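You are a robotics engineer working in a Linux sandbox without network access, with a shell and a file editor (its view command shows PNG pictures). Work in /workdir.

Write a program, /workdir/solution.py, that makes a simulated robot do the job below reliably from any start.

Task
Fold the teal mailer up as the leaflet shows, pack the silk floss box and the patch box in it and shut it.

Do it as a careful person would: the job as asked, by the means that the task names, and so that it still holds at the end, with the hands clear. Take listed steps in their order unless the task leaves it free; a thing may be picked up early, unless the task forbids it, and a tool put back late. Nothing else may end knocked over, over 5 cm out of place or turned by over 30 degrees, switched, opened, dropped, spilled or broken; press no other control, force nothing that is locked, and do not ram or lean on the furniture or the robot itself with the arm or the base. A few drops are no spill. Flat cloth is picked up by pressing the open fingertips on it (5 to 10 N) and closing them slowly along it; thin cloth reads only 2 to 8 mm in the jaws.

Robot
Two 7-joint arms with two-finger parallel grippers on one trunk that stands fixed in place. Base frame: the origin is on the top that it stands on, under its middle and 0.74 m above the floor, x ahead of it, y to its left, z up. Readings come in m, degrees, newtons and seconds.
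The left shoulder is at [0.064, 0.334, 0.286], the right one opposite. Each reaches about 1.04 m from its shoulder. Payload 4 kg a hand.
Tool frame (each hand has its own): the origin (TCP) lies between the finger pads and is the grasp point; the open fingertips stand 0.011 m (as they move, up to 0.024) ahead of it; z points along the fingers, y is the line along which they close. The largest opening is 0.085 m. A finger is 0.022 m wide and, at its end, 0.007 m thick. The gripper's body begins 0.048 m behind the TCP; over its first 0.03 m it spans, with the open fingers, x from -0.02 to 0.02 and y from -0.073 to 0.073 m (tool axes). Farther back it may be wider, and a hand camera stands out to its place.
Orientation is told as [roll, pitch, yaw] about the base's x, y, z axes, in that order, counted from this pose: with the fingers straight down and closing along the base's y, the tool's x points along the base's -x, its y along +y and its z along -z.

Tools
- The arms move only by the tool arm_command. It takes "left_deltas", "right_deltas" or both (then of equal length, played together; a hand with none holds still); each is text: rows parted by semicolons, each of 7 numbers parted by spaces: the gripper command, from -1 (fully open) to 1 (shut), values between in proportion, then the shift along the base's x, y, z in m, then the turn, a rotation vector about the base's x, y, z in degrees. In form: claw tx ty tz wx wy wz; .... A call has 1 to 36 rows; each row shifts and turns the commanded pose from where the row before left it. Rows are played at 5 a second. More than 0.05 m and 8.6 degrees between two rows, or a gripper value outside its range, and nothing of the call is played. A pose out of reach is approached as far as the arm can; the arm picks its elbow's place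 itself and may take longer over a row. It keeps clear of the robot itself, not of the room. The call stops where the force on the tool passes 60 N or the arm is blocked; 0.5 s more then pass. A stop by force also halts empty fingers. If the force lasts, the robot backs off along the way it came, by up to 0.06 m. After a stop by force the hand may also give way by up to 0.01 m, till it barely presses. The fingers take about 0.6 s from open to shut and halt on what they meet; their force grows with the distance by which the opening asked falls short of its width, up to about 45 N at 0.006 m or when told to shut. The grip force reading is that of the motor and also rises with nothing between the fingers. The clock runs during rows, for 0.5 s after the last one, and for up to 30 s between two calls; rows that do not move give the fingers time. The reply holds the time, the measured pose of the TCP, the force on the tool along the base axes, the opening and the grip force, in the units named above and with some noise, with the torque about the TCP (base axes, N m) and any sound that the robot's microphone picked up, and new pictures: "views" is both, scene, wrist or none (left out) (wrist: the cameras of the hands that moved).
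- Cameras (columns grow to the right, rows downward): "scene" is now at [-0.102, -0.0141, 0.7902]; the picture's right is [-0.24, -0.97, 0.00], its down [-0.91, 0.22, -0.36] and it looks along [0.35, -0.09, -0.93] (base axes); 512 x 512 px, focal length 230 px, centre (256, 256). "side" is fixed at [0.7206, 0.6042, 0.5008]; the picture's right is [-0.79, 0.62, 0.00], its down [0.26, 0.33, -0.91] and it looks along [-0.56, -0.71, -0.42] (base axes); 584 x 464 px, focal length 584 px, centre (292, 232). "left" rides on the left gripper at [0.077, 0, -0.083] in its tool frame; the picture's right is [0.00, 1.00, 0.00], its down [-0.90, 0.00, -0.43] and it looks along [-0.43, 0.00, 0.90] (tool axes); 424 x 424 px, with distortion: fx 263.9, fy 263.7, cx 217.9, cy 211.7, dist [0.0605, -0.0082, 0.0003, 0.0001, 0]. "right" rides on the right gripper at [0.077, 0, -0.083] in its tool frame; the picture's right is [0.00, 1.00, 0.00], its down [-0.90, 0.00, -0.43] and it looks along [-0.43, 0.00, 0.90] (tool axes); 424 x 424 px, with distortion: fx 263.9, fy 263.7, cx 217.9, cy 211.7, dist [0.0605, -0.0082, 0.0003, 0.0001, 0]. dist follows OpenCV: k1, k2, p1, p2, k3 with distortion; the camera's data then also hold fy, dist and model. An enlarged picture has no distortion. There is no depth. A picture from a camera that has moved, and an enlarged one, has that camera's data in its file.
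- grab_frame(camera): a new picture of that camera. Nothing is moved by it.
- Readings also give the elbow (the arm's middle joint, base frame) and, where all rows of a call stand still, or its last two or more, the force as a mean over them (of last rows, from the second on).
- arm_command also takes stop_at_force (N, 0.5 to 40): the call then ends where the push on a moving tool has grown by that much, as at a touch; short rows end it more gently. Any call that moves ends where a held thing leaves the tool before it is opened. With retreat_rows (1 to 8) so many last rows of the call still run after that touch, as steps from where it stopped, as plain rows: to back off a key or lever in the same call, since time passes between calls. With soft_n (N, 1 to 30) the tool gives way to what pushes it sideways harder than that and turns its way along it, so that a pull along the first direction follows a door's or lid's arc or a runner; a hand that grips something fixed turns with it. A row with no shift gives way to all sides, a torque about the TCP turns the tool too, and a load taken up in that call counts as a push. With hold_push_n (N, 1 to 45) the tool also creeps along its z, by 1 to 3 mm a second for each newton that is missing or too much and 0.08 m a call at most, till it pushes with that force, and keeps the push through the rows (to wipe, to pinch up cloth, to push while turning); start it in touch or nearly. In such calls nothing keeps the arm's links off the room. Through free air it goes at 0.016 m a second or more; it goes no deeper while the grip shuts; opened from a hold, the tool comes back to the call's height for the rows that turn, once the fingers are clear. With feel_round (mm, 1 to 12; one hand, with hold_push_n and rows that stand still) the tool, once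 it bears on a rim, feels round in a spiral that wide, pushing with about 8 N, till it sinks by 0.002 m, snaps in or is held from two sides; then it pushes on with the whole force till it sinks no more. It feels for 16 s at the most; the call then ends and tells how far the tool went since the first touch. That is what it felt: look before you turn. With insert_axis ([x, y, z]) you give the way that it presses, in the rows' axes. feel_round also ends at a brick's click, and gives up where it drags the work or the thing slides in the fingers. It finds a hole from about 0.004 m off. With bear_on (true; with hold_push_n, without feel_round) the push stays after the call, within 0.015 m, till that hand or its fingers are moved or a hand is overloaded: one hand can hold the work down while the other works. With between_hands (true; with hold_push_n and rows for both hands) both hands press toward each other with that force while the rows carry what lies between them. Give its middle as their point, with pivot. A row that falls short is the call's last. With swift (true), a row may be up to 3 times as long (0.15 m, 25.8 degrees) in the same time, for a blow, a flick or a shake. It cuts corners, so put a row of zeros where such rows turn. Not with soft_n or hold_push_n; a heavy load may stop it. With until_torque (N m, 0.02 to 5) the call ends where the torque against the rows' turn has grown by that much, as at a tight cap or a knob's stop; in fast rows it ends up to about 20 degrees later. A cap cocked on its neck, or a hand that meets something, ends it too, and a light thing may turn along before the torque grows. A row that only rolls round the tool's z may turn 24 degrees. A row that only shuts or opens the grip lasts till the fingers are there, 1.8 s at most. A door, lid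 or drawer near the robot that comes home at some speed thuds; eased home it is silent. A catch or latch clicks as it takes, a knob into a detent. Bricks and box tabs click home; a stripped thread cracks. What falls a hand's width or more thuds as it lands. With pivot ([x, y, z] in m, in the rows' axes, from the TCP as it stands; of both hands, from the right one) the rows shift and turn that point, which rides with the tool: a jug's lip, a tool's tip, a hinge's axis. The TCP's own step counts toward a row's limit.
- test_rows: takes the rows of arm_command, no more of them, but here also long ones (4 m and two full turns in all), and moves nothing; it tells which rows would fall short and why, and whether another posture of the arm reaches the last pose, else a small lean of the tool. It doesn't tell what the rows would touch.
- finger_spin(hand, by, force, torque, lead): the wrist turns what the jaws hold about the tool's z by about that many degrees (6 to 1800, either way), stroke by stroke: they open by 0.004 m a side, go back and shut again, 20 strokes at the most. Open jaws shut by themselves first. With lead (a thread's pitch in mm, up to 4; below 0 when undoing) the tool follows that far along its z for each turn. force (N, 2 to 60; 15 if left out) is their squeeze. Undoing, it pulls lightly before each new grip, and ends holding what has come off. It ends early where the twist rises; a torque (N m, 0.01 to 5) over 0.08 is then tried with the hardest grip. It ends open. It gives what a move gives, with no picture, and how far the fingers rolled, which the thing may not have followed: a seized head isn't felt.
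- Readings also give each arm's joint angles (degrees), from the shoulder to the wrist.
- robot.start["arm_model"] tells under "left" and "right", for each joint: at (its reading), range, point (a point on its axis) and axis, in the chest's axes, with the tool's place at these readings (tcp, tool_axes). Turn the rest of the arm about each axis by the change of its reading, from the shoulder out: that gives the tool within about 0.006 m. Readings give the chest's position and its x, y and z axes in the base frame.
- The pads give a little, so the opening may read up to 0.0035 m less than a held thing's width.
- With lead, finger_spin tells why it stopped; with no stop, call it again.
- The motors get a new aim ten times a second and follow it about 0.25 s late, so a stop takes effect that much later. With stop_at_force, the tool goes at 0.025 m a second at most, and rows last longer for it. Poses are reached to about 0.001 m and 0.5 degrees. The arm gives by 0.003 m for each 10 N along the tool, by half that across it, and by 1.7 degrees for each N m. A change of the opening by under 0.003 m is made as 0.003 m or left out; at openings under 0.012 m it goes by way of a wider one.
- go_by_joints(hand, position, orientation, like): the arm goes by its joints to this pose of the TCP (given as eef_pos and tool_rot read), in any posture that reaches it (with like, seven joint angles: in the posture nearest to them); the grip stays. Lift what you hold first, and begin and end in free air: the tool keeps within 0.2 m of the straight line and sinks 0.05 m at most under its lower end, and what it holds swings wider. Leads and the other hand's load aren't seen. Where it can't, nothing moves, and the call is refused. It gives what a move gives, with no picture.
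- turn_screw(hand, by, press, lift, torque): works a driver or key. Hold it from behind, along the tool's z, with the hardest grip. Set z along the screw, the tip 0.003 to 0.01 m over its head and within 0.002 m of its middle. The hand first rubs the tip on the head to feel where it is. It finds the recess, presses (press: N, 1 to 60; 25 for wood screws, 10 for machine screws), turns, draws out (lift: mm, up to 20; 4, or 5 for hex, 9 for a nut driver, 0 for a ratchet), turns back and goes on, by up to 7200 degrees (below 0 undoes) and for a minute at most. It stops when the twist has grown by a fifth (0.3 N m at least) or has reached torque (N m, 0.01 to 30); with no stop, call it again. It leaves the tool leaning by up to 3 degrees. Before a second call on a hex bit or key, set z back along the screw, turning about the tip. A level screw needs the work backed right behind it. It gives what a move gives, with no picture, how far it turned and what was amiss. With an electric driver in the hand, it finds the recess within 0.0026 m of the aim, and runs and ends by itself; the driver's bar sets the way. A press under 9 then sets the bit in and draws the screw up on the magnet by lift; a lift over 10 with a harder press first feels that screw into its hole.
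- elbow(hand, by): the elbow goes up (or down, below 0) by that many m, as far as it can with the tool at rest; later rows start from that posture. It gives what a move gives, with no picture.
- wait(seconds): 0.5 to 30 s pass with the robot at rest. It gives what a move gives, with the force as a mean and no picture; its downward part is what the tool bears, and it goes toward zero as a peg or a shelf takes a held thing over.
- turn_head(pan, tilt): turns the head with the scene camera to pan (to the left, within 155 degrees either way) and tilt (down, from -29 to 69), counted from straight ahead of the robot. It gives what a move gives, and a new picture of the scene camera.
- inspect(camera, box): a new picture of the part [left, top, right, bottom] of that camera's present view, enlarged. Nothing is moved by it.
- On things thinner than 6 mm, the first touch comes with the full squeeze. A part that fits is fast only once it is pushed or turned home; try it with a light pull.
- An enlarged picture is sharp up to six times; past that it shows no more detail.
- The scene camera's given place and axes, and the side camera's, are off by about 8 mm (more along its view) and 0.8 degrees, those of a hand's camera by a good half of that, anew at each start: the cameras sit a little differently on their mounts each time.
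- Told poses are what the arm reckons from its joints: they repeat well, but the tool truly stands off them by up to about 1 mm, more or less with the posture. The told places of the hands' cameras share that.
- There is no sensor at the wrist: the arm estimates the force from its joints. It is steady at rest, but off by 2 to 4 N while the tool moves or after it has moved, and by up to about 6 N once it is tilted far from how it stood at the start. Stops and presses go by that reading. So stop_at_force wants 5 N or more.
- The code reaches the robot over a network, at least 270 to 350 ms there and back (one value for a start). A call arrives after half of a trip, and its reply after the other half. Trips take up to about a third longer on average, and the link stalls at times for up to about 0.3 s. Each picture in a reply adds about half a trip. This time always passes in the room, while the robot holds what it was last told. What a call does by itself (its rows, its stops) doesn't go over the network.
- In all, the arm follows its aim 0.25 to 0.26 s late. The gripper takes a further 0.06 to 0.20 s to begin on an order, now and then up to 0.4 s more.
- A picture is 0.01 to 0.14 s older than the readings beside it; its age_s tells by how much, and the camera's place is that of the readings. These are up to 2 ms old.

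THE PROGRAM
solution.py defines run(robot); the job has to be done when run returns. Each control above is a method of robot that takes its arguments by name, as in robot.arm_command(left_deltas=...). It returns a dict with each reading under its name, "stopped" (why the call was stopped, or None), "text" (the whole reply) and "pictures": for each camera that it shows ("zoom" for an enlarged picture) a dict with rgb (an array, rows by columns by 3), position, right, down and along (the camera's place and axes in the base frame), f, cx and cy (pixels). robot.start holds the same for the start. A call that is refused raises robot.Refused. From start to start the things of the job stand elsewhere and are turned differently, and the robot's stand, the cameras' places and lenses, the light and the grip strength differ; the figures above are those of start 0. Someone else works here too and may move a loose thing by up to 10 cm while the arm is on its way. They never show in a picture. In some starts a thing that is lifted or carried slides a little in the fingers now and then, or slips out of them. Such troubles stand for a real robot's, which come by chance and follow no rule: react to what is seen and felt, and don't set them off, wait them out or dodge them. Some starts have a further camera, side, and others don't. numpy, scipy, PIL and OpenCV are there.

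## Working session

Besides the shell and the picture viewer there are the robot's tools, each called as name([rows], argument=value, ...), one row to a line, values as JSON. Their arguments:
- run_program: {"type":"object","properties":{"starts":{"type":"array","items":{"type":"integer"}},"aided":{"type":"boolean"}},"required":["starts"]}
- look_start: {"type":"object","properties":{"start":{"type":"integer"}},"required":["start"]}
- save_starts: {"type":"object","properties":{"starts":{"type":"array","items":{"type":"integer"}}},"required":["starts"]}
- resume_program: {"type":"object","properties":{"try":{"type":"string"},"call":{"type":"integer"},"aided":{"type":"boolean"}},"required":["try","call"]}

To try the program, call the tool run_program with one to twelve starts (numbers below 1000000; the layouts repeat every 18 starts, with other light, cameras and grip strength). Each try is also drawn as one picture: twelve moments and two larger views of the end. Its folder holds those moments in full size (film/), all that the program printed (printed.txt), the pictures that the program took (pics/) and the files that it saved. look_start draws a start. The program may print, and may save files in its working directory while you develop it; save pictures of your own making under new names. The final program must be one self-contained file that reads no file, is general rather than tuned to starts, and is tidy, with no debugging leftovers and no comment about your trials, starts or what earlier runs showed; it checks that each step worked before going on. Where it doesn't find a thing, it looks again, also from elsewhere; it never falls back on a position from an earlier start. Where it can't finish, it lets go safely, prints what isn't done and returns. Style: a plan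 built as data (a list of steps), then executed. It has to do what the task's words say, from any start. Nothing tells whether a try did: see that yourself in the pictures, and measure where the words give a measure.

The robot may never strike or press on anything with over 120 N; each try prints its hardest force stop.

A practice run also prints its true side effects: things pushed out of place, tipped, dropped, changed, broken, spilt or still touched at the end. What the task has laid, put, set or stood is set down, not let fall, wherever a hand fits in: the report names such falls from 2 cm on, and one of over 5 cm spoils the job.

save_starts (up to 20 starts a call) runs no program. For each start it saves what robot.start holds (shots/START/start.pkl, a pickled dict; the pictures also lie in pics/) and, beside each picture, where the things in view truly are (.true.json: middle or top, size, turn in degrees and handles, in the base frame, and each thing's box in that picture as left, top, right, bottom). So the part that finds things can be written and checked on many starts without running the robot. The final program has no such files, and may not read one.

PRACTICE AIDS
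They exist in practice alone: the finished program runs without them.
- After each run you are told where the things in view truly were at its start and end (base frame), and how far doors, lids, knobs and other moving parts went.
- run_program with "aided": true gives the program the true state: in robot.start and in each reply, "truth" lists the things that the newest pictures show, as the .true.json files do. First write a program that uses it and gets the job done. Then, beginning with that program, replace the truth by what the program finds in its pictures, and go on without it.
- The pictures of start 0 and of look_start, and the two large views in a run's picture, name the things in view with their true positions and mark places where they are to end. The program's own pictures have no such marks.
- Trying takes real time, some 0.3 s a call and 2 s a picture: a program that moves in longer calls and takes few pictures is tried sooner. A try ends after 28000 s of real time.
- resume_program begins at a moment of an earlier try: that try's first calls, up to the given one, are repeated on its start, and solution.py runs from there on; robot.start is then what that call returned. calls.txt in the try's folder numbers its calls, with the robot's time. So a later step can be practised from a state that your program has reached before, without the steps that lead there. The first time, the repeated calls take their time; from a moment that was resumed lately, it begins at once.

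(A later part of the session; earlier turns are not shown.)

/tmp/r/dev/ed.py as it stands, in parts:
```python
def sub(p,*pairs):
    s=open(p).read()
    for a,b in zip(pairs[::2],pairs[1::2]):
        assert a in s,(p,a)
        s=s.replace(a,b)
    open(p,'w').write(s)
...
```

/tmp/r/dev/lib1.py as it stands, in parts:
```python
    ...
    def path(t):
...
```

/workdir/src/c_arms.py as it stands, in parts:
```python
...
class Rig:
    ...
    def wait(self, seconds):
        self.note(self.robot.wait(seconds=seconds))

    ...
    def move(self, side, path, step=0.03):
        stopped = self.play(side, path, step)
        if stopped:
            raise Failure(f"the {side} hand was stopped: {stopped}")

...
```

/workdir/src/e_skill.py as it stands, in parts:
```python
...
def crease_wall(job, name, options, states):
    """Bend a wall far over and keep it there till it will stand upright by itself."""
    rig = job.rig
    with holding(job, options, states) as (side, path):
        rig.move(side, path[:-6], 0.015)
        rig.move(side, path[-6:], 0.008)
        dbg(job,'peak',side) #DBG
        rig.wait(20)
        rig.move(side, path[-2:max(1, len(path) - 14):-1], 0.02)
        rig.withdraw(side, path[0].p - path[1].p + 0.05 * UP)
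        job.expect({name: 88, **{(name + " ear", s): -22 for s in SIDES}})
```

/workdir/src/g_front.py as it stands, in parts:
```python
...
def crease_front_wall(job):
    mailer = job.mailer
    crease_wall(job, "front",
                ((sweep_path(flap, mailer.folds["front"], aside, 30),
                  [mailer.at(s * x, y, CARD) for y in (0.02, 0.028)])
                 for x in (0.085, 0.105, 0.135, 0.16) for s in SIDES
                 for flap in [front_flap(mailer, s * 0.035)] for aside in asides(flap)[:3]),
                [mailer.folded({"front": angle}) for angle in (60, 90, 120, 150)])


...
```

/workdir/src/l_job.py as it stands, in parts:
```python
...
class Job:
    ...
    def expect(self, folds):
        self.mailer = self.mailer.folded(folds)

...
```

```bash
cd /workdir && cat src/e_push.py && cat src/m_plan.py && cat mk.sh final.sh sm.sh
```

```text
# ---------------------------------------------------------------- sliding the flat blank

BALANCE = np.array([0.0, 0.055, 0.0])       # where the flat blank's weight acts
GYRATION = 0.125                            # mean lever of its friction on the table
FREE_STRIP = (-0.07, 0.36)                  # depths of the table that the blank may cover
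DRAG_YIELD = 0.7                            # how much of a pressed fingertip's way it follows
# Places on the right half of the rim where a fingertip can push: x, y, the inward direction
# and how far from it the push may point without slipping.
PUSH_PLACES = (
    (0.03, -0.1035, 90, 18), (0.06, -0.1035, 90, 18), (0.085, -0.1015, 90, 15),
    (0.1227, -0.068, 180, 18), (0.1227, -0.0487, 135, 45), (0.16, -0.0434, 90, 18),
    (0.183, -0.0424, 90, 18), (0.2007, -0.024, 180, 15), (0.2007, 0.024, 180, 15),
    (0.183, 0.0424, 270, 18), (0.16, 0.0434, 270, 18), (0.1227, 0.0487, 225, 45),
    (0.1227, 0.068, 180, 15), (0.1193, 0.158, 180, 12), (0.10, 0.178, 251, 18),
    (0.067, 0.215, 180, 18), (0.03, 0.2455, 270, 18), (0.0, 0.2455, 270, 18))
Push = namedtuple("Push", "point inward direction length shift spin")


def blank_pushes():
    """Every push, with the shift of the balance point and the spin that follow from it."""
    pushes = []
    for (x, y, inward, spread), s in itertools.product(PUSH_PLACES, SIDES):
        point, mirror = np.array([s * x, y, 0.0]), [s, 1, 1]
        for slant in np.linspace(-spread, spread, 3 if spread < 30 else 7):
            force = heading(inward + slant) * mirror
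            rate = cross(point - BALANCE, force)[2] / GYRATION ** 2
            velocity = force + rate * cross(UP, point - BALANCE)
            for length in (0.015, 0.03, 0.05, 0.08, 0.12, 0.17):
                spin = np.degrees(rate * length / norm(velocity))
                if length < 0.09 or abs(spin) > 170 * length:
                    shift = turn(spin / 2 * UP) @ force * length / norm(velocity)
                    pushes.append(Push(point, heading(inward) * mirror, unit(velocity), length,
                                       shift * np.sinc(spin / 360), spin))
    for azimuth, length in itertools.product(range(0, 360, 15), (0.01, 0.02, 0.035, 0.055, 0.08)):
        way = heading(azimuth)
        pushes.append(Push(BALANCE, None, way, length / DRAG_YIELD, length * way, 0.0))
    return pushes


def after_push(mailer, push, share=1.0):
    yaw = mailer.yaw + share * push.spin
    shift = (turn((share - 1) * push.spin / 2 * UP) @ push.shift * share
             * np.sinc(share * push.spin / 360) / np.sinc(push.spin / 360))
    return mailer.moved(mailer.at(*(BALANCE + shift)) - turn(yaw * UP) @ BALANCE, yaw)


def distance_left(places, yaws, goal):
    """How far poses of the blank (balance point as a complex number, yaw) are from a goal."""
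    return np.hypot(abs(places - complex(*goal.at(*BALANCE)[:2])), 0.0035 * wrap(yaws - goal.yaw))


def ranked_pushes(mailer, goal, furniture):
    """The pushes, best first, each judged together with the best one that could follow it."""
    pushes = blank_pushes()
    shifts = np.array([complex(*push.shift[:2]) for push in pushes])
    spins = np.array([push.spin for push in pushes])
    points = np.array([complex(*(push.point - BALANCE)[:2]) for push in pushes])
    rim = (np.vstack([panel.outline for panel in PANELS.values()]) - BALANCE) @ [1, 1j, 0]

    feet, ys = furniture[furniture[:, 2] < 0.01], np.arange(-1, 1, 0.02)
    limits = [(feet[abs(feet[:, 1] - y) < 0.04, 0] - 0.045).min(initial=FREE_STRIP[1]) for y in ys]

    def outside(places, yaws):
        spots = places[:, None] + np.exp(1j * np.radians(yaws))[:, None] * rim
        return (np.maximum(FREE_STRIP[0] - spots.real.min(1), 0)
                + np.maximum((spots.real - np.interp(spots.imag, ys, limits)).max(1), 0))

    place, facing = complex(*mailer.at(*BALANCE)[:2]), complex(*mailer.x[:2])
    places, yaws = place + shifts * facing, mailer.yaw + spins
    facings = np.exp(1j * np.radians(yaws))[:, None]
    behind_post = ((places[:, None] + facings * points).real < 0.11) & (spins != 0)
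    second = (distance_left(places[:, None] + facings * shifts, yaws[:, None] + spins, goal)
              + behind_post).min(1)
    first = distance_left(places, yaws, goal)
    cost = (np.minimum(first, 0.5 * first + 0.5 * second + 0.006) + 0.15 * abs(spins) * 0.0035
            + 2 * np.maximum(outside(places, yaws),
                             0.5 * outside((place + places) / 2, mailer.yaw + spins / 2)))
    return [pushes[i] for i in np.argsort(cost)
            if pushes[i].inward is None or mailer.at(*pushes[i].point)[0] > 0.09][:200]


def leans_to_try(amounts=(18, 32)):
    return [LEVEL] + [amount * heading(azimuth) for amount in amounts
                      for azimuth in (0, 45, -45, 90, -90, 135, -135)]


def pushing_path(mailer, push, facing, lean):
    """A shut hand comes down beside the rim, then goes along with the blank that it pushes."""
    path = []
    for share in np.linspace(0, 1, int(push.length / 0.03) + 2):
        now = after_push(mailer, push, share)
        inward = now.axes @ push.inward
        R = attitude(facing * inward, lean)
        corners = tip_corners(R)
        drop = corners[:, 2].min()
        lead = (corners[corners[:, 2] < drop + 0.0025] @ inward).max()
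        path.append(tip_at(now.at(*push.point) - lead * inward - drop * UP, R))
    beside = shifted(path[0], -0.022 * mailer.axes @ push.inward)
    return [shifted(beside, 0.04 * UP), beside] + path


def dragging_path(mailer, push, facing, lean):
    """A shut hand presses on the blank, ahead of the post, and draws it along."""
    way = mailer.axes @ push.direction * push.length
    spots = [mailer.at(x, y, CARD) - 0.2 * way
             for x in (-0.075, -0.04, 0, 0.04, 0.075) for y in np.arange(-0.06, 0.16, 0.03)]
    spot = min(spots, key=lambda p: norm(p + way / 2 - [0.18, 0, 0]))
    down = standing(spot, attitude(facing * Y + 0.5 * X, lean))
    return [shifted(down, by) for by in (0.04 * UP, 0.004 * UP, -0.004 * UP, way - 0.004 * UP)]


def push_once(job, goal):
    """Slide the blank nearer to a place; at most its lid has been lifted yet."""
    job.expect({name: 0.0 for name in PANELS if name not in ("back", "lid", "tuck")})
    rig, mailer, things = job.rig, job.mailer, job.things()
    busy = sorted(HANDS, key=lambda side: norm(rig.arms[side].pose.p - mailer.middle))
    for push in ranked_pushes(mailer, goal, rig.furniture):
        make_path = dragging_path if push.inward is None else pushing_path
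        for lean, side, facing in itertools.product(leans_to_try(), busy, SIDES):
            path = make_path(mailer, push, facing, lean)
            rolls = [rig.arms[side].roll(pose) for pose in path]
            if np.ptp(rolls) < 120 and rig.fits(side, path, things, room=0.012, alone=True):
                rig.make_room(side, path, things)
                rig.go(side, path[0], things)
                job.confirm_mailer()
                rig.move(side, path[1:], 0.012)
                job.mailer = after_push(mailer, push)
                rig.withdraw(side, 0.05 * UP - 0.004 * job.mailer.axes @ push.direction)
                print('PUSH',side,push.inward is None,*push.point[:2],*push.direction[:2].round(3),round(push.length,3),*lean[:2].round(),*mailer.middle[:2],mailer.yaw,*job.mailer.middle[:2].round(3),round(job.mailer.yaw)) #DBG
                return
    raise Failure("no hand can push the blank")


# ---------------------------------------------------------------- the plan

# A step is tried till it is seen to be done; before each try the mailer is brought to a place.
WHERE_IT_IS = None
Step = namedtuple("Step", "what action is_done places tries needs",
                  defaults=([WHERE_IT_IS], 6, None))


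def stages(*steps):
    """Steps that build on each other; one that turns out undone is done again before the next."""
    return itertools.accumulate(steps, lambda before, step: step._replace(needs=before))


def folded_to(least, *creases):
    """A check that these creases together are folded at least so far."""
    return lambda job: sum(job.mailer.folds[name] for name in creases) >= least


def ear_steps(s):
    return [Step(f"fold a {ear} in", partial(fold_ear, name=(ear, s)), folded_to(75, (ear, s)),
                 SIDE_PLACES[s]) for ear in ("back ear", "front ear")]


def side_wall_steps(s):
    """An ear that was pushed out again would jam the side wall, so the ears come first."""
    outer, top, inner = side_folds(s, 0, 0, 0)
    places = SIDE_PLACES[s]
    return [
        *ear_steps(s),
        Step("stand the front wall straight", right_front_wall, folded_to(82, "front"), places),
        Step("stand the back wall straight", right_back_wall, folded_to(84, "back"), places),
        *stages(
            Step("lift an inner wall", partial(lift_inner_wall, s=s),
                 folded_to(11, top, inner), places),
            Step("raise a side wall", partial(crease_strip, s=s),
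                 folded_to(105, outer, top, inner), places),
            Step("roll a side wall in and lock it", partial(roll_side_wall, s=s),
                 folded_to(255, outer, top, inner), places))]


def choose_place(job):
    """The work can be done in two mirror images; take the one that has room and is nearer."""
    balance = complex(*job.mailer.at(*BALANCE)[:2])
    for pair in zip(BLANK_PLACES[::2], BLANK_PLACES[1::2]):
        for place in sorted(pair, key=partial(distance_left, balance, job.mailer.yaw)):
            if back_wall_has_room(job, place):
                return place
    raise Failure("the table has no room to fold the mailer in")


def make_plan(blank_place):
    """The steps, in the leaflet's order."""
    s, blank_places = 1 if blank_place.middle[1] < 0 else -1, [WHERE_IT_IS, blank_place]
    either_side = [place for pair in zip(SIDE_PLACES[s], SIDE_PLACES[-s]) for place in pair]
    return [
        *(Step(f"clear the {name} out of the way", partial(clear_away, name=name),
               partial(is_out_of_the_way, name=name)) for name in BOX_SIZES),
        Step("slide the blank within reach of both hands", partial(push_once, goal=blank_place),
             lambda job: back_wall_has_room(job, job.mailer), tries=24),
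        *stages(
            Step("lift the tuck flap", lift_tuck, folded_to(12, "tuck"), blank_places),
            Step("swing the lid up", swing_lid_up, folded_to(40, "back"), blank_places),
            Step("crease the back wall", crease_back_wall, folded_to(76, "back"), blank_places)),
        *stages(
            Step("lift the front wall", lift_front_wall, folded_to(12, "front"), either_side),
            Step("crease the front wall", crease_front_wall, folded_to(72, "front"), either_side)),
        *ear_steps(s), *ear_steps(-s), *side_wall_steps(-s), *side_wall_steps(s),
        *(Step("fold a wing of the lid in", partial(fold_wing, s=t), folded_to(88, ("wing", t)),
               SIDE_PLACES[t]) for t in (s, -s)),
        Step("crease the tuck flap", crease_tuck, folded_to(45, "tuck"), LID_PLACES[-s]),
        *(Step(f"pack the {name}", partial(pack, name=name), partial(is_packed, name=name),
               LID_PLACES[-s]) for name in BOX_SIZES),
        Step("shut the lid", shut_lid, folded_to(86, "lid"), LID_PLACES[-s])]


def carry_out(job, step):
    """Try a step till it is done.

    After a failed try the mailer is placed more exactly, or elsewhere if the hands lacked room."""
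    places = sorted(step.places, key=lambda place: not job.mailer.is_at(place or job.mailer, 0.016))
    for attempt in range(step.tries):
        if step.is_done(job):
            return
        if step.needs:
            carry_out(job, step.needs)
        print('==',step.what,job.robot.n) #DBG
        try:
            bring_to(job, places[0] or job.mailer, 0.008 if attempt else 0.016)
            step.action(job)
        except (Failure, job.rig.robot.Refused) as trouble:
            print(f"trouble with the step '{step.what}': {trouble}")
            if isinstance(trouble, NoRoom):
                places = places[1:] + places[:1]
            job.rig.let_go()
        job.look()
        dbg(job,'done') #DBG
    if not step.is_done(job):
        raise Failure(f"it did not work in {step.tries} tries")


def run(robot):
    job, undone = Job(robot), ["find the mailer and the boxes", "fold, pack and shut the mailer"]
    try:
        job.survey()
        plan = make_plan(choose_place(job))
        plan = choose(job, plan) #DBG
        for index, step in enumerate(plan):
            undone = [later.what for later in plan[index:]]
            carry_out(job, step)
        print("the mailer is folded, packed and shut")
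    except Exception as trouble:
        job.rig.let_go()
        print(f"stopped: {trouble}; not done: {', '.join(dict.fromkeys(undone))}")
(cat src/*.py dev/spy.py; echo; echo "$1") > solution.py
cat src/*.py | grep -v '#DBG' > solution.py
python3 - <<'P'
import ast,re,collections
s=open('solution.py').read(); t=ast.parse(s)
names=collections.Counter(re.findall(r'[A-Za-z_]\w*',s))
defs=[n.name for n in ast.walk(t) if isinstance(n,(ast.FunctionDef,ast.ClassDef))]+[n.id for n in ast.walk(t) if isinstance(n,ast.Name) and isinstance(n.ctx,ast.Store)]+[a.asname or a.name for n in ast.walk(t) if isinstance(n,(ast.Import,ast.ImportFrom)) for a in n.names]
print('unused',[d for d in set(defs) if names[d]<2])
for f in ast.walk(t):
    if isinstance(f,ast.FunctionDef):
        st={n.id for n in ast.walk(f) if isinstance(n,ast.Name) and isinstance(n.ctx,ast.Store)}|{a.arg for a in f.args.args}
        ld={n.id for n in ast.walk(f) if isinstance(n,ast.Name) and isinstance(n.ctx,ast.Load)}
        if st-ld-{'_','self'}: print(f.name,st-ld-{'_','self'})
L=s.split('\n'); print(len(L),'lines; over 100:',sum(len(l)>100 for l in L),'max',max(map(len,L)))
print([l for l in L if 'print(' in l or 'dbg' in l])
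P
# summary of logs: sh sm.sh RUNPREFIX
for d in $(ls -d runs/$1*); do echo "--- $d: $(grep -c '^==' $d/log.txt) tries; repeats: $(grep '^==' $d/log.txt | sed 's/ [0-9]*$//;s/== //' | uniq -c | awk '$1>1' | tr -s ' ' | tr '\n' ';')"; grep -n 'trouble\|stopped\|TIGHT\|LOST\|PLACE\|MOVED\|borne\|fits\|   !' $d/log.txt | cut -c1-${2:-170} | head -${3:-14}; done
```

```bash
cd /workdir && cat dev/t18.py && python3 dev/t18.py 102 103 2>&1 | tail -50; cat src/b_model.py; cat src/e_wall.py
```

```text
import glob,re,sys
rows=[]
for f in sorted(sum((glob.glob('runs/%s*/log.txt'%r) for r in sys.argv[1:]),[])):
    L=open(f).read().replace('?','').split('\n'); last=None; on=False
    for l in L:
        if l.startswith('=='): on='front ear' in l
        g=lambda k,l:int((re.search(re.escape(k)+r'=(-?\d+)',l) or [0,0])[1])
        if on and l.startswith('hold'): hold=l; s='+' if float(re.search(r'work \[ *(\S+)',l)[1])>0 else '-'
        if on and 'peak:' in l: rows.append((g('front',last),g('fe'+s,last),g('front',l),g('fe'+s,l),g('o'+s,l),f[5:-8],s))
        if 'done:' in l: last=l
for r in sorted(rows): print('%d/%d>%d/%d'%r[:4],end='  ')
75/-21>70/172  75/-20>93/123  75/-10>73/160  76/-22>73/171  77/-12>69/172  78/-25>72/172  78/-22>70/172  78/-22>72/172  79/-25>72/172  79/-23>72/172  79/-23>74/171  79/-22>71/172  88/-11>97/48  88/17>77/165  88/23>77/162  88/56>79/164  88/64>77/166  89/-20>76/167  89/-12>99/16  90/-25>95/3  90/-24>98/20  90/-24>107/5  90/-23>93/92  90/-23>97/12  90/-23>97/58  90/-21>96/65  90/6>93/91  90/11>75/172  90/18>76/169  90/28>79/162  90/33>78/162  90/50>78/162  91/-25>98/50  91/-23>97/59  91/0>99/50  91/25>80/164  91/25>93/96  91/31>78/165  91/50>79/162  # ---------------------------------------------------------------- the mailer

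CARD = 0.003                    # thickness
HALF_LENGTH, HALF_WIDTH = 0.0833, 0.0475        # of the floor, from crease to crease
WALL = 0.0568                   # height of a wall
EAR_X, WING_X = 0.080, 0.0723   # where the creases of the ears and of the lid's wings are
TOP, INNER = 0.0068, 0.0538     # the strip on top of a side wall, and the inner wall
LID, TUCK = 0.0912, 0.050
LID_Y = HALF_WIDTH + WALL       # where the lid begins in the flat blank
TUCK_END = LID_Y + LID + TUCK
INNER_X = HALF_LENGTH + WALL + TOP
RIM_X, RIM_Z = HALF_LENGTH - TOP / 2, WALL + CARD       # the top of a finished side wall
SLOT_X, SLOT_SIZE = 0.0772, (0.0046, 0.022)     # the slots in the floor for the inner walls' tabs
SIDES = (1, -1)

Panel = namedtuple("Panel", "parent crease outward outline")


def both_halves(half):
    return half + [(-x, y) for x, y in reversed(half)]


def cut_blank():
    """The panels as they lie in the flat blank, each after the one that it hangs on."""
    a, b = HALF_LENGTH, HALF_WIDTH
    top_x, inner_x, end_x = a + WALL, a + WALL + TOP, a + WALL + TOP + INNER
    tuck_y, end_y = LID_Y + LID, LID_Y + LID + TUCK
    ear = [(EAR_X, 0.0505), (0.119, 0.0505), (0.1227, 0.054), (0.1227, 0.0862),
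           (0.098, 0.1005), (EAR_X, 0.1018)]
    wing = [(WING_X, 0.107), (0.0775, 0.1072), (0.088, 0.1115), (0.100, 0.121),
            (0.1105, 0.1325), (0.1193, 0.1455), (0.1193, 0.1715), (WING_X, 0.188)]
    panels = {
        "floor": (None, (0, 0), Y, both_halves([(a, -b), (a, b)])),
        "front": ("floor", (0, -b), -Y, both_halves(
            [(EAR_X, -b), (EAR_X, -0.1035), (0.0103, -0.1035), (0.0085, -0.0975),
             (0.004, -0.094)])),
        "back": ("floor", (0, b), Y, both_halves([(EAR_X, b), (EAR_X, LID_Y)])),
        "lid": ("back", (0, LID_Y), Y, both_halves([(WING_X, LID_Y), (WING_X, tuck_y)])),
        "tuck": ("lid", (0, tuck_y), Y, both_halves(
            [(0.067, tuck_y), (0.067, 0.2255), (0.0655, 0.2332), (0.0611, 0.2396),
             (0.0547, 0.244), (0.047, end_y)]))}
    for s in SIDES:
        for name, parent, x, outline in (
                ("front ear", "front", EAR_X, [(x, -y) for x, y in ear]),
                ("back ear", "back", EAR_X, ear),
                ("wing", "lid", WING_X, wing),
                ("outer", "floor", a,
                 [(a, -0.0487), (top_x, -0.0487), (top_x, 0.0487), (a, 0.0487)]),
                ("top", ("outer", s), top_x,
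                 [(top_x, -0.0445), (inner_x, -0.0445), (inner_x, 0.0445), (top_x, 0.0445)]),
                ("inner", ("top", s), inner_x,
                 [(inner_x, -0.044), (end_x, -0.0417), (end_x, 0.0417), (inner_x, 0.044)])):
            panels[name, s] = (parent, (s * x, 0), s * X, [(s * u, v) for u, v in outline])
    return {name: Panel(parent, np.r_[crease, CARD / 2], outward,
                        np.array([(u, v, CARD / 2) for u, v in outline]))
            for name, (parent, crease, outward, outline) in panels.items()}


def fill(outline):
    """Small spheres along an outline and over the area inside it."""
    rim = joined(*(rod(a, b, 0.002) for a, b in zip(outline, np.roll(outline, -1, 0))))
    contour = np.float32(outline[:, :2] * 1000)
    grid = itertools.product(*(np.arange(v.min() + 0.007, v.max(), 0.012) for v in outline.T[:2]))
    return joined(rim, *([x, y, CARD / 2, 0.002] for x, y in grid
                         if cv2.pointPolygonTest(contour, (x * 1000, y * 1000), True) > 3))


PANELS = cut_blank()
PANEL_SPHERES = {name: fill(panel.outline) for name, panel in PANELS.items()}


class Mailer:
    """Where the mailer stands and how far each of its creases is folded."""

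    def __init__(self, middle, yaw, folds=None):
        self.middle, self.yaw = flat(middle), wrap(yaw)
        self.folds = {**dict.fromkeys(PANELS, 0.0), **(folds or {})}
        self.axes = turn(yaw * UP)
        self.x, self.y = self.axes.T[:2]

    def at(self, x, y, z=0.0):
        return self.middle + self.axes @ [x, y, z]

    def folded(self, folds):
        return Mailer(self.middle, self.yaw, {**self.folds, **folds})

    def moved(self, middle, yaw):
        return Mailer(middle, yaw, self.folds)

    @cached_property
    def placings(self):
        """Per panel, the turn and shift that take it from the flat blank to the base frame."""
        placed = {None: (self.axes, self.middle)}
        for name, panel in PANELS.items():
            R, t = placed[panel.parent]
            fold = turn(cross(panel.outward, UP) * self.folds[name])
            placed[name] = (R @ fold, t + R @ (panel.crease - fold @ panel.crease))
        return placed

    def on(self, name, x, y, lift=0.0):
        """Where a point of the flat blank is now; lift is toward the panel's inner face."""
        R, t = self.placings[name]
        return R @ [x, y, CARD / 2 + lift] + t

    def outlines(self):
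        placed = self.placings
        return {name: panel.outline @ placed[name][0].T + placed[name][1]
                for name, panel in PANELS.items()}

    def spheres(self, names=PANELS):
        """The raised parts of these panels, as obstacles."""
        placed = self.placings
        cloud = joined(*(placed_spheres(PANEL_SPHERES[name], *placed[name]) for name in names))
        return cloud[cloud[:, 2] > 0.007]

    def is_at(self, place, distance):
        spin = abs(wrap(self.yaw - place.yaw))
        return norm(self.middle - place.middle) + 0.0015 * spin < distance

    def local(self, points):
        return (points - self.middle) @ self.axes

    def surrounds(self, point, margin=0.0):
        """Whether a point is so far inside the walls, seen from above."""
        return all(abs(self.local(point)[:2]) < np.array([HALF_LENGTH, HALF_WIDTH]) - margin)


BOX_SIZES = {"silk floss box": (0.105, 0.050, 0.016), "patch box": (0.085, 0.052, 0.016)}
Box = namedtuple("Box", "middle axes size")


def box_corners(box):
    half = np.array(box.size) / 2
    return (list(itertools.product(SIDES, repeat=3)) * half) @ box.axes.T + box.middle


def lies_flat(box, support):
    return abs(box_corners(box)[:, 2].max() - support - box.size[2]) < 0.008


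def spin_to(box, direction):
    """The least turn that lays a box along a direction."""
    return wrap(2 * (azimuth_of(direction) - azimuth_of(box.axes[:, 0]))) / 2


def box_spheres(box):
    half = np.array(box.size) / 2 - 0.006
    grid = np.array([(x, y, 0) for x in np.linspace(-half[0], half[0], 8)
                     for y in np.linspace(-half[1], half[1], 4)])
    return np.c_[grid @ box.axes.T + box.middle, np.full(len(grid), 0.009)]


# ---------------------------------------------------------------- the back wall

BLANK_PLACES = [Mailer([x, -s * 0.14, 0], s * slant - 90)
                for x, slant in ((0.149, 53), (0.141, 55), (0.157, 50)) for s in SIDES]


def tuck_flap(mailer):
    """The flat tuck flap, and the spots at which the lid can be held down beside it."""
    return (Flap(mailer.at(0, LID_Y + LID), mailer.y, TUCK),
            [mailer.at(0, y, CARD) for y in (0.15, 0.12, 0.17)])


def lift_tuck(job):
    flick(job, "tuck", *tuck_flap(job.mailer))


def back_flap(mailer):
    far = end_ahead(mailer)
    return (Flap(mailer.at(0, HALF_WIDTH), mailer.y, WALL),
            [mailer.at(far * x, y, CARD)
             for x, y in ((0.12, -0.03), (0.17, -0.025), (0.13, 0), (0.175, 0))])


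def lid_swing_path(mailer, flap, aside):
    """Swing lid and back wall up by the tuck flap; the tip slides outward, or the lid buckles."""
    path = []
    for t in (0, 5, 10, *range(15, 126, 10)):
        give = min(t, 13)
        folds = {"back": mailer.folds["back"] * (1 - t / 125) + t,
                 "lid": mailer.folds["lid"] + give,
                 "tuck": max(mailer.folds["tuck"], 20) + 0.7 * give}
        edge = mailer.folded(folds).on("tuck", 0, TUCK_END, -CARD / 2) - flap.crease
        path.append(bearing_pose(flap, np.array([edge @ mailer.y, edge[2]]), sum(folds.values()),
                                 np.interp(t, (0, 10, 125), (0.012, 0.028, 0.014)), 25, aside))
    return from_outside(flap, path)


def back_wall_states(mailer):
    return [mailer.folded({"back": angle}) for angle in (20, 90, 105, 120, 135, 150)]


def lid_swing_options(mailer):
    flap, spots = back_flap(mailer)
    return (((lid_swing_path(mailer, flap, aside), spots) for aside in asides(flap)),
            back_wall_states(mailer))


def swing_lid_up(job):
    with holding(job, *lid_swing_options(job.mailer)) as (side, path):
        job.rig.move(side, path, 0.025)
        dbg(job,'peak',side) #DBG
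        job.rig.move(side, path[-2:7:-1], 0.04)
        job.rig.withdraw(side, 0.02 * job.mailer.y + 0.04 * UP)
        job.expect({"back": 61})


def back_sweep_options(mailer, start):
    flap, spots = back_flap(mailer)
    return (((sweep_path(flap, start, aside, 35), spots) for aside in asides(flap)),
            back_wall_states(mailer))


def crease_back_wall(job):
    crease_wall(job, "back", *back_sweep_options(job.mailer, job.mailer.folds["back"] - 5))


def back_wall_has_room(job, place):
    """Whether the lid can swing up with the blank at a place, and both hands can do their parts."""
    rig, blank = job.rig, Mailer(place.middle, place.yaw)
    swing = joined(*(blank.folded({"back": angle}).spheres() for angle in range(10, 151, 10)))
    return (clearance(swing, rig.fixtures()) > 0.004
            and max(outline[:, 0].max() for outline in blank.outlines().values()) < 0.38
            and all(pair_up(rig, *options) for options in (
                flick_options(blank, *tuck_flap(blank)), lid_swing_options(blank),
                back_sweep_options(blank, 55))))
```

```bash
cd /workdir && cat dev/spy.py; sed -n '/crease the front wall/,/stand the/p' runs/103_start117/log.txt | cut -c1-260 | head -90
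```

```text
import builtins
np.set_printoptions(precision=4, suppress=True, linewidth=200)
_log=open('log.txt','w')
def print(*a): builtins.print(*a,file=_log,flush=True)
TRUE={'front wall':'front','back wall':'back','lid':'lid','tuck flap':'tuck'}
for _s,_n in((1,'right'),(-1,'left')):
    for _a,_b in(('front ear','front ear'),('back ear','back ear'),('outer wall','outer'),('wall top','top'),('inner wall','inner'),('lid wing','wing')): TRUE[_n+' '+_a]=(_b,_s)
def short(k): return k if isinstance(k,str) else ''.join(w[0] for w in k[0].split())+'+-'[k[1]<0]
class Spy:
    """wraps the robot: keeps the truth, logs odd replies"""
    def __init__(s,robot):
        s._r=robot; s.T={}; s.start=robot.start; s.Refused=robot.Refused; s.seen={}; s.n=0; s.time=0; s.take(robot.start); s.cams=dict(robot.start.get('pictures') or {})
    def take(s,r):
        s.time=r.get('time',s.time)
        for x in r.get('truth') or []: 
            k=x['name'].replace('teal mailer ','')
            if k=='mailer leaflet' and k in s.T and norm(np.subtract(x['centre'],s.T[k]['centre']))>0.002: print('LEAFLET MOVED',s.n,x['centre'])
            s.T[k]=x; s.seen[k]=s.n
    def __getattr__(s,k):
        f=getattr(s._r,k)
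        def g(**kw):
            r=f(**kw); s.n+=1; s.take(r)
            if k=='grab_frame': s.cams.update(r['pictures'])
            if k in('arm_command','go_by_joints'):
                ex=[l[:170] for l in r['text'].split('\n') if l and not l.startswith(('left_','right_','time','chest','head')) and 'joints allow' not in l and 'as was asked' not in l]
                if ex: print('   !',s.n,ex)
                for h in HANDS:
                    if h+'_deltas' in kw and h+'_elbow' in r and s.time:
                        a=Arm(s.start,h); R=Rotation.from_euler("xyz",r[h+"_tool_rot"],degrees=True).as_matrix()@POINTING_DOWN
                        po=a.posture(np.array(r[h+'_eef_pos']),R[:,2]); d=norm(po.elbow-r[h+'_elbow'])
                        if d>ELB[0] and type(s._r).__name__!='Mock': print('   ELBOW',s.n,h,round(d,3),po.elbow.round(2),np.round(r[h+'_elbow'],2),np.round(r[h+'_joint angles']),np.round(r[h+'_eef_pos'],2),R[:,2].round(2),'roll %.0f slack %.0f'%(a.roll(Pose(np.array(r[h+'_eef_pos']),R,0)),po.slack))
            return r
        return g
    def mailer(s):
        m=s.T['teal mailer']
        return Mailer(m['centre'],m['yaw'],{v:s.T[k]['now'] for k,v in TRUE.items() if k in s.T})
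    def text(s):
        m=s.T['teal mailer']
        return ' '.join('%s=%.0f%s'%(short(v),s.T[k]['now'],'?'*(s.seen[k]<s.n)) for k,v in TRUE.items() if k in s.T and abs(s.T[k]['now'])>1.5)+' | %s %.0f %s'%(m['centre'],m['yaw'],m['tilt'] or '')
    def zoom(s,cam,p,size=0.3):
        if cam not in s.cams: s.grab_frame(camera=cam)
        c=s.cams[cam]
        d=np.array(p)-c['position']; z=d@c['along']; u=c['cx']+c['f']*(d@c['right'])/z; v=c['cy']+c['f']*(d@c['down'])/z; r=c['f']*size/2/z
        H,W=c['rgb'].shape[:2]
        return s.inspect(camera=cam,box=[int(max(0,u-r)),int(max(0,v-r)),int(min(W,u+r)),int(min(H,v+r))])
def dbg(job,tag,side=None):
    r=job.rig; e=''
    if side and PEEK[0]=='hand': job.robot.inspect(camera=side,box=[62,100,372,410])
    elif side and PEEK[0]: job.robot.zoom(PEEK[0],job.mailer.at(*PEEK[1]),PEEK[2])
    if side: e='lag %s gap %.4f'%((job.mailer.axes.T@(r.measured(side).p-r.arms[side].pose.p)*1e3).round(1),r.reading[side+'_finger_gap'])
    print('[%d %.0fs] %s:'%(job.robot.n,job.robot.time,tag),(job.robot.text() if job.robot.T else '') if side else seen_text(job.mailer)+' '+diff(job.mailer),e)
ELB=[0.07]
PEEK=[None,(0,0.03,0.04),0.4]
import pickle,time
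SPY=[None]; COUNT=[0]; USE=['truth']; RANGE=[None,None,None,None,{}]
def dump(kind,views,**k):
    pickle.dump(dict(kind=kind,views=[tuple(v._replace(rgb=cv2.imencode('.png',v.rgb)[1])) for v in views],T=dict(SPY[0].T),seen={n:SPY[0].n-v for n,v in SPY[0].seen.items()},n=SPY[0].n,**k),open('d%03d_%s.pkl'%(COUNT[0],kind),'wb')); COUNT[0]+=1
def raw(m): return (m.middle,m.yaw,m.folds)
def true_mailer(guess=None,age=4):
    s=SPY[0]; m=s.mailer()
    return Mailer(m.middle,m.yaw,{**(guess.folds if guess else {}),**{v:s.T[k]['now'] for k,v in TRUE.items() if k in s.T and s.seen[k]>s.n-age}})
def true_box(n,age=4):
    s=SPY[0]
    return Box(np.array(s.T[n]['centre']),turn(s.T[n]['yaw']*UP),BOX_SIZES[n]) if n in s.T and s.seen[n]>s.n-age else None
SEE={k:globals().get(k) for k in('find_place','calibrate','track_mailer','spot_box','fit_box')}
def diff(m):
    s=SPY[0]
    if 'teal mailer' not in s.T: return ''
    t=s.mailer(); return 'err %s %.1f %s'%(((m.middle-t.middle)[:2]*1e3).round(1),wrap(m.yaw-t.yaw),' '.join('%s%+.0f'%(short(v),m.folds[v]-t.folds[v]) for k,v in TRUE.items() if k in s.T and s.seen[k]>s.n-4 and abs(m.folds[v]-t.folds[v])>5.5))
def seen_text(m): return ' '.join('%s=%.0f'%(short(k),v) for k,v in m.folds.items() if abs(v)>4)+' | %s %.0f'%(m.middle[:2].round(3),m.yaw)
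def calibrate(views,m):
    dump('cal',views,guess=raw(m)); m,err=SEE['calibrate'](views,m); print('cal',len(views),diff(m),*[np.r_[(e[:3]*1000).round(1),e[3:].round(2)] for e in err.values()]); pickle.dump(err,open('err.pkl','wb')); return m,err
def track_mailer(views,g,boxes,least):
    dump('track',views,guess=raw(g),boxes=[tuple(b) for b in boxes]); m=SEE['track_mailer'](views,g,boxes,least)
    if not m: print('LOST',COUNT[0]-1)
    return m
def fit_box(name,views,g,free,*a):
    b,o=SEE['fit_box'](name,views,g,free,*a)
    if not a:
        dump('held',views,name=name,box=tuple(g)); t=SPY[0].T.get(name)
        print('   held',COUNT[0]-1,((b.middle-g.middle)@g.axes*1e3).round(1),turn_between(np.eye(3),g.axes.T@b.axes).round(),round(o,2),'true',t and (((t['centre']-g.middle)@g.axes*1e3).round(1),t['tilt'],round(np.degrees(np.arccos(g.axes[2,2])))))
    return b,o
def find_place(views,g,boxes=(),*a,**k):
    m=SEE['find_place'](views,g,boxes,*a,**k)
    if not (m and m.is_at(g,0.004)): dump('place',views,guess=raw(g),boxes=[tuple(b) for b in boxes]); print('PLACE',COUNT[0]-1,g.middle[:2],round(g.yaw),m and (m.middle[:2],round(m.yaw),diff(m)))
    return m
def spot_box(name,views,m,support,ot):
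    dump('box',views,name=name,guess=raw(m),support=support); b=SEE['spot_box'](name,views,m,support,ot); t=SPY[0].T.get(name)
    print('   box',COUNT[0]-1,name[0],len(views),b and (b.middle.round(3),t and (((b.middle-t['centre'])*1e3).round(1),round(wrap(2*(azimuth_of(b.axes[:,0])-t['yaw']))/2,1),t['tilt'])))
    return b
_Job=Job
class Job(_Job):
    def __init__(s,robot):
        s.robot=SPY[0]=Spy(robot); _Job.__init__(s,s.robot)
    def survey(s):
        if RANGE[0] is None: _Job.survey(s); pickle.dump((s.rig.table_outline,s.rig.furniture),open('table.pkl','wb')); return dbg(s,'surveyed')
        s.eyes.errors.update(RANGE[4]); s.mailer=true_mailer(Mailer(LEVEL,0,RANGE[3]),99); s.look(); s.note_table(s.eyes.snapshot('scene'))
        for n in BOX_SIZES: s.find_box(n,[s.eyes.snapshot('scene')])
def choose(job,plan):
    if RANGE[2]: plan=make_plan(BLANK_PLACES[RANGE[2]<0])
    return plan[RANGE[0]:RANGE[1]]
BOXED={'back':90,'tuck':25,'front':90,**{(e,s):90 for e in('front ear','back ear','outer','top','inner') for s in SIDES}}
LEANED={**BOXED,'lid':-38,'tuck':58,('wing',1):100,('wing',-1):100}
def drop(job,name,off,rot=LEVEL):
    """dev: take a box, hold it at `off` (mailer frame) over the mailer, and open"""
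    rig=job.rig
    side,grip,path=reach_for(job,name,partial(packing_options,job.mailer,support=job.fill_level())); box=job.boxes[name]; job.unsure.add(name)
    sq=[p._replace(gap=grip.gap-0.007) for p in (grip,shifted(grip,0.08*UP),*path)]
    rig.move(side,[p._replace(gap=0.078) for p in sq[1::-1]],0.02); rig.move(side,sq[:1]*4,0.02); rig.arms[side].take(box_spheres(box),grip); rig.move(side,sq[1:2],0.02)
    rig.go(side,sq[2],job.things(without=name)); b=held(box,grip,sq[2]); b=Box(job.mailer.at(*off),turn(job.mailer.axes@rot)@b.axes,b.size); top=carried(grip,box,b)._replace(gap=sq[2].gap)
    rig.move(side,[top]); rig.arms[side].take(joined(),grip); rig.move(side,[top._replace(gap=0.07)]*3+[shifted(top,0.05*UP)._replace(gap=0.07)])
    try: job.look()
    finally: state(job,name,'DROP')
def state(job,name,tag):
    t=job.robot.T[name]; m=job.robot.mailer(); b=job.boxes[name]
    print(tag,name,'true',(m.local(t['centre'])*1e3).round(),round(wrap(2*(t['yaw']-m.yaw))/2),'tilt',t['tilt'],'seen',(m.local(b.middle)*1e3).round(),-round(spin_to(b,m.x)),'tilt %.0f'%np.degrees(np.arccos(abs(b.axes[2,2]))),name in job.packed)
def drop_test(robot,*offs):
    job=Job(robot); job.survey(); plan=make_plan(BLANK_PLACES[1]); offs=list(offs)
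    for name,step in zip(BOX_SIZES,plan[-3:]):
        def act(job,f=step.action):
            f(job); job.look(); state(job,name,'AFTER')
        while offs and name not in job.packed:
            try: drop(job,name,*offs.pop(0))
            except Failure as e: print('trouble in drop',e); job.rig.let_go(); job.look()
            carry_out(job,step._replace(action=act,is_done=lambda job:name in job.packed or lies_flat(job.boxes[name],0) and not job.mailer.surrounds(job.boxes[name].middle,-0.08)))
        carry_out(job,step._replace(action=act))
    carry_out(job,plan[-1]); print('END',job.robot.text())
== crease the front wall 152
hold right [-0.0819  0.0376  0.0094] [-0.56  0.14 -0.82] [ 0.7  0.5 -0.4] work [-0.035  -0.1223  0.0461] [-0.43 -0.26 -0.87]
   ELBOW 156 right 0.072 [ 0.3  -0.16  0.59] [ 0.34 -0.22  0.58] [ 22.  46. -18. 117. -20.  43.  12.] [ 0.21 -0.06  0.04] [-0.55  0.14 -0.82] roll -27 slack 28
   ELBOW 157 right 0.073 [ 0.31 -0.16  0.58] [ 0.35 -0.22  0.57] [ 22.  48. -18. 117. -21.  42.  13.] [ 0.21 -0.06  0.03] [-0.56  0.14 -0.82] roll -28 slack 28
[160 452s] peak: front=147 back=87 tuck=28 fe+=-26 be+=-13? fe-=-26 be-=-13 | [0.189, 0.028, 0.002] 121  lag [-0.7 -3.8  7.5] gap 0.0000
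[169 487s] done: front=91 back=87 tuck=27 fe+=-24 be+=-13 fe-=-25 be-=-12 t-=-4 i-=7 | [0.188 0.028] 121 err [-0.5  0.9] -0.0 i-+7 
== fold a back ear in 169
hold left [ 0.1286 -0.0048  0.006 ] [-0.27  0.14 -0.95] [ 0.8  0.5 -0.2] work [-0.1211  0.1128  0.0686] [-0.62  0.34 -0.71]
[177 513s] peak: front=90 back=76 tuck=28? fe+=-24 be+=-13 fe-=-24 be-=165 | [0.188, 0.027, 0.002] 121  lag [0.4 0.8 0.6] gap 0.0000
[185 524s] done: front=90 back=77 tuck=29 fe+=-25 be+=-13 fe-=-25 be-=86 t-=-4 i-=7 | [0.187 0.028] 121 err [-0.7  1. ] -0.0 i-+7 
== fold a front ear in 185
hold left [ 0.1201 -0.0168  0.0051] [ 0.    0.17 -0.98] [-0.5  0.8  0.1] work [-0.1305 -0.0823  0.0677] [ 0.  0. -1.]
[194 561s] peak: front=95 back=76 tuck=28? fe+=-25 be+=-13 fe-=3 be-=86 | [0.164, 0.024, 0.002] 109  lag [-0.4  0.5  0.8] gap 0.0000
[203 581s] done: front=91 back=77 tuck=29 fe+=-25 be+=-13 be-=88 i-=8 | [0.163 0.022] 108 err [-1.   0.4] 0.2 i-+7 
== fold a front ear in 203
draw left 0 0.021
hold left [0.1281 0.01   0.0082] [-0.44  0.   -0.9 ] [ 0.8  0.5 -0.4] work [-0.1406 -0.0664  0.0676] [ 0.  0. -1.]
[222 636s] peak: front=99 back=89? tuck=27? fe+=-25 be+=-13 o+=2 fe-=50 be-=86 o-=-8 t-=3 i-=2 | [0.161, 0.048, 0.004] 115 2 lag [-14.    0.6   2.1] gap 0.0000
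[230 648s] done: front=91 back=88 tuck=29 fe+=-25 be+=-13 fe-=25 be-=88 t-=-6 i-=10 | [0.157 0.039] 110 err [-0.9  0.4] 0.2 t--7 i-+9 
== fold a front ear in 230
draw left 0 0.041
hold left [0.1281 0.01   0.0082] [-0.44  0.   -0.9 ] [ 0.8  0.5 -0.4] work [-0.1439 -0.0565  0.0675] [ 0.  0. -1.]
[249 703s] peak: front=93 back=89? tuck=28? fe+=-25 be+=-13 fe-=96 be-=86 | [0.183, 0.051, 0.002] 125 1 lag [-12.6  -1.7   1.8] gap 0.0000
[257 714s] done: front=88 back=85 tuck=27 fe+=-24 be+=-14 fe-=56 be-=88 t-=-9 i-=12 | [0.181 0.043] 122 err [-0.6  0.6] -0.3 t--10 i-+11 
== fold a front ear in 257
draw left 0 0.057
hold left [0.1281 0.01   0.0082] [-0.44  0.   -0.9 ] [ 0.8  0.5 -0.4] work [-0.1408 -0.0411  0.0679] [ 0.  0. -1.]
[276 765s] peak: front=79 back=88 tuck=28? fe+=-25 be+=-13 fe-=164 be-=86 | [0.192, 0.03, 0.002] 120  lag [-0.8  0.4  0.6] gap 0.0000
[284 777s] done: front=79 back=89 tuck=28 fe+=-25 be+=-13 fe-=88 be-=89 t-=-6 i-=11 | [0.19 0.03] 120 err [-1.6  0.4] -0.1 t--7 i-+10 
== fold a back ear in 284
draw left 0 0.058
hold right [-0.1354 -0.0114  0.0072] [-0.44  0.   -0.9 ] [-0.4 -0.9  0.2] work [0.1207 0.1113 0.0712] [-0.61 -0.36 -0.71]
   ELBOW 303 left 0.072 [0.23 0.12 0.61] [0.28 0.16 0.6 ] [ 38.  42. -19. 113.  -4.  43. -32.] [0.2  0.03 0.04] [-0.37  0.06 -0.93] roll -15 slack 31
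[303 833s] peak: front=78 back=78 tuck=28? fe+=-25 be+=166 fe-=85 be-=86 | [0.192, -0.033, 0.002] 60  lag [ 0.1  0.2 -0.8] gap 0.0000
[311 846s] done: front=78 back=78 tuck=28 fe+=-25 be+=88 fe-=86 be-=87 i-=10 | [ 0.191 -0.032] 60 err [-1.4  0.9] 0.2  
== fold a front ear in 311
hold right [-0.1354  0.0036  0.0072] [-0.44  0.   -0.9 ] [-0.4 -0.9  0.2] work [ 0.1287 -0.0919  0.0606] [ 0.  0. -1.]
[319 874s] peak: front=72 back=78 tuck=28? fe+=172 be+=87 fe-=85 be-=86 | [0.191, -0.033, 0.002] 61  lag [-0.3 -0.4 -0.1] gap 0.0000
[327 887s] done: front=73 back=78 tuck=29 fe+=91 be+=88 i+=5 fe-=86 be-=87 t-=-4 i-=10 | [ 0.19  -0.032] 61 err [-1.1  1.5] -0.4  
== stand the front wall straight 327
```

```bash
cd /workdir && cat dev/ed.py; grep -n "crease_wall" src/*.py; sed -n '/^def right_front_wall/,/^def /p;/^def right_back_wall/,/^def /p' src/h_side.py; cat src/h_side.py | head -50; grep -h -A4 "== stand the front" runs/103_start11[2-7]/log.txt | cut -c1-200 | head -40
```

```text
def sub(p,*pairs):
    s=open(p).read()
    for a,b in zip(pairs[::2],pairs[1::2]):
        assert a in s,(p,a)
        s=s.replace(a,b)
    open(p,'w').write(s)
def between(p,a,b,new):
    s=open(p).read(); i=s.index(a); j=s.index(b,i) if b else len(s)
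    open(p,'w').write(s[:i]+new+s[j:])
src/e_skill.py:157:def crease_wall(job, name, options, states):
src/e_wall.py:64:    crease_wall(job, "back", *back_sweep_options(job.mailer, job.mailer.folds["back"] - 5))
src/g_front.py:16:    crease_wall(job, "front",
# ---------------------------------------------------------------- the side walls

LID_PARTS = ("lid", "tuck", ("wing", 1), ("wing", -1))


def side_folds(s, outer, top, inner):
    return {("outer", s): outer, ("top", s): top, ("inner", s): inner}


def lift_inner_wall(job, s):
    mailer, y = job.mailer, -0.022
    flick(job, ("inner", s),
          Flap(mailer.at(s * (INNER_X - TOP / 2), y), s * mailer.x, INNER + TOP / 2),
          [mailer.at(s * x, y, CARD) for x in (0.12, 0.11, 0.10)])


def holding_far_end(job, s, paths, distances):
    mailer, spots = job.mailer, far_end_spots(job.mailer, s, distances)
    return holding(job, ((path, spots) for path in paths),
                   [mailer, mailer.folded(side_folds(s, 90, 50, 40))], mailer.spheres(LID_PARTS))


def strip_path(mailer, s, y, aside):
    """The shut fingertips raise the side wall, take it again lower down and wipe over its top.

    Under load they only ever slide toward the free edge; the other way they would stick."""
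    flap = Flap(mailer.at(s * HALF_LENGTH, y), s * mailer.x, WALL)
    path = []
    for outer, give, depth in ((0, 0, 0.013), (4, 12, 0.022), (25, 14, 0.019), (45, 14, 0.015),
                               (62, 14, 0.012), (76, 14, 0.009), (55, 8, 0.011), (28, 0, 0.012)):
        folds = side_folds(s, outer, mailer.folds["top", s] + give / 2,
                           mailer.folds["inner", s] + give)
        edge = mailer.folded(folds).on(("inner", s), s * (INNER_X + INNER), y, -CARD / 2)
        path.append(bearing_pose(flap, np.array([(edge - flap.crease) @ flap.outward, edge[2]]),
                                 sum(folds.values()), depth, 30, aside))
    return from_outside(flap, path) + [
        flap_pose(flap, x - HALF_LENGTH, z, lean, aside) for x, z, lean in (
            (0.170, 0.042, 30), (0.138, 0.042, 30), (0.120, 0.057, 25), (0.100, 0.066, 10),
            (0.083, 0.069, 0), (0.074, 0.067, 0), (0.067, 0.062, 0), (0.063, 0.055, 0))]


def crease_strip(job, s):
    """Crease the strip on top of a side wall; else the inner wall's crease takes all the bend."""
    rig, mailer = job.rig, job.mailer
    paths = (strip_path(mailer, s, y, -aside * mailer.y)
             for aside in (10, 18, 26) for y in (-0.01, -0.02))
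    with holding_far_end(job, s, paths, (0.055, 0.045)) as (side, path):
        rig.move(side, path[:-4], 0.012)
        rig.move(side, path[-4:], 0.005)
        rig.wait(15)
== stand the front wall straight 286
[297 760s] done: front=91 back=76 tuck=24 fe+=90 be+=84 fe-=84 be-=84 i-=5 | [ 0.193 -0.031] 60 err [ 0.6 -0.8] 0.2  
== stand the back wall straight 297
draw right 0 0.043
[308 783s] done: front=91 back=87 tuck=23 fe+=91 be+=84 fe-=84 be-=84 i-=5 | [ 0.193 -0.031] 60 err [ 0.4 -0.7] 0.4  
--
== stand the front wall straight 294
[305 797s] done: front=91 back=75 tuck=25 fe+=84 be+=85 t+=-4 fe-=93 be-=84 | [0.195 0.033] 119 err [-0.3 -0.2] -0.6  
== stand the back wall straight 305
draw left 0 0.047
[316 823s] done: front=90 back=87 tuck=27 fe+=83 be+=87 fe-=96 be-=83 o-=5 t-=-5 | [0.196 0.033] 119 err [ 0.  -0.4] -0.1 fe-+7 t--6 
--
== stand the front wall straight 305
[316 834s] done: front=91 back=77 tuck=29 fe+=90 be+=87 fe-=89 be-=84 | [ 0.193 -0.033] 60 err [-1.   0.7] 0.2  
== stand the back wall straight 316
draw right 0 0.043
[327 857s] done: front=90 back=89 tuck=27 fe+=94 be+=88 t+=7 fe-=89 be-=84 | [ 0.19  -0.032] 60 err [-0.8  1.1] -0.1 t++6 
--
== stand the front wall straight 350
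draw left 0 0.038
[372 1001s] done: front=88 back=87 tuck=28 fe+=87 be+=87 i+=6 fe-=85 be-=88 t-=4 | [0.193 0.032] 120 err [-1.6 -0.9] 0.2  
== lift an inner wall 372
hold left [-0.1162 -0.018   0.0057] [-0.35 -0.27 -0.9 ] [-0.5  0.9 -0.1] work [-0.2237 -0.022   0.03  ] [ 0.  0. -1.]
--
== stand the front wall straight 298
[309 829s] done: front=91 back=78 tuck=25 fe+=90 be+=85 fe-=85 be-=84 w-=-4 | [ 0.193 -0.032] 60 err [ 1.3 -0.5] 0.3 w--6 
== stand the back wall straight 309
draw right 0 0.048
[320 854s] done: front=91 back=89 tuck=23 fe+=91 be+=85 fe-=85 be-=84 | [ 0.194 -0.033] 60 err [ 0.8 -0.3] 0.1  
--
== stand the front wall straight 327
[338 908s] done: front=91 back=79 tuck=29 fe+=93 be+=89 i+=5 fe-=86 be-=87 t-=-5 i-=10 | [ 0.189 -0.031] 61 err [-0.7  1.2] -0.3  
== stand the back wall straight 338
draw right 0 0.045
[349 933s] done: front=91 back=91 tuck=28 fe+=94 be+=89 i+=6 fe-=86 be-=88 t-=-6 i-=12 | [ 0.186 -0.028] 61 err [-1.   1.6] -0.2 i++6 
```

```bash
cd /workdir && cp -r src old/src_103 && python3 - <<'P'
import sys; sys.path.insert(0,'dev')
from ed import *
sub('src/e_skill.py','''def crease_wall(job, name, options, states):
    """Bend a wall far over and keep it there till it will stand upright by itself."""''','''def crease_wall(job, name, seconds, options, states):
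    """Bend a wall far over and keep it there for a while, so that it will stand by itself."""''','rig.wait(20)\n        rig.move(side, path[-2:max','rig.wait(seconds)\n        rig.move(side, path[-2:max','job.expect({name: 88, **','job.expect({name: 82, **')
sub('src/e_wall.py','crease_wall(job, "back", *back','crease_wall(job, "back", 20, *back')
sub('src/g_front.py','''    mailer = job.mailer
    crease_wall(job, "front",
''','''    """The wall is left leaning out a little, so that its ears swing in above the side walls."""
    mailer = job.mailer
    crease_wall(job, "front", 1,
''')
P
sh mk.sh "RANGE[:3]=[7,12,-1]"; sed -n 150,156p runs/103_start117/calls.txt | cut -c1-150; ls runs | tail -5
```

```text
150 420.7 s inspect
151 421.2 s inspect
152 421.8 s inspect
153 438.0 s arm_command
154 438.4 s inspect
155 438.9 s inspect
156 440.7 s arm_command
103_start131
103_start132
103_start133
103_start134
103_start135
```

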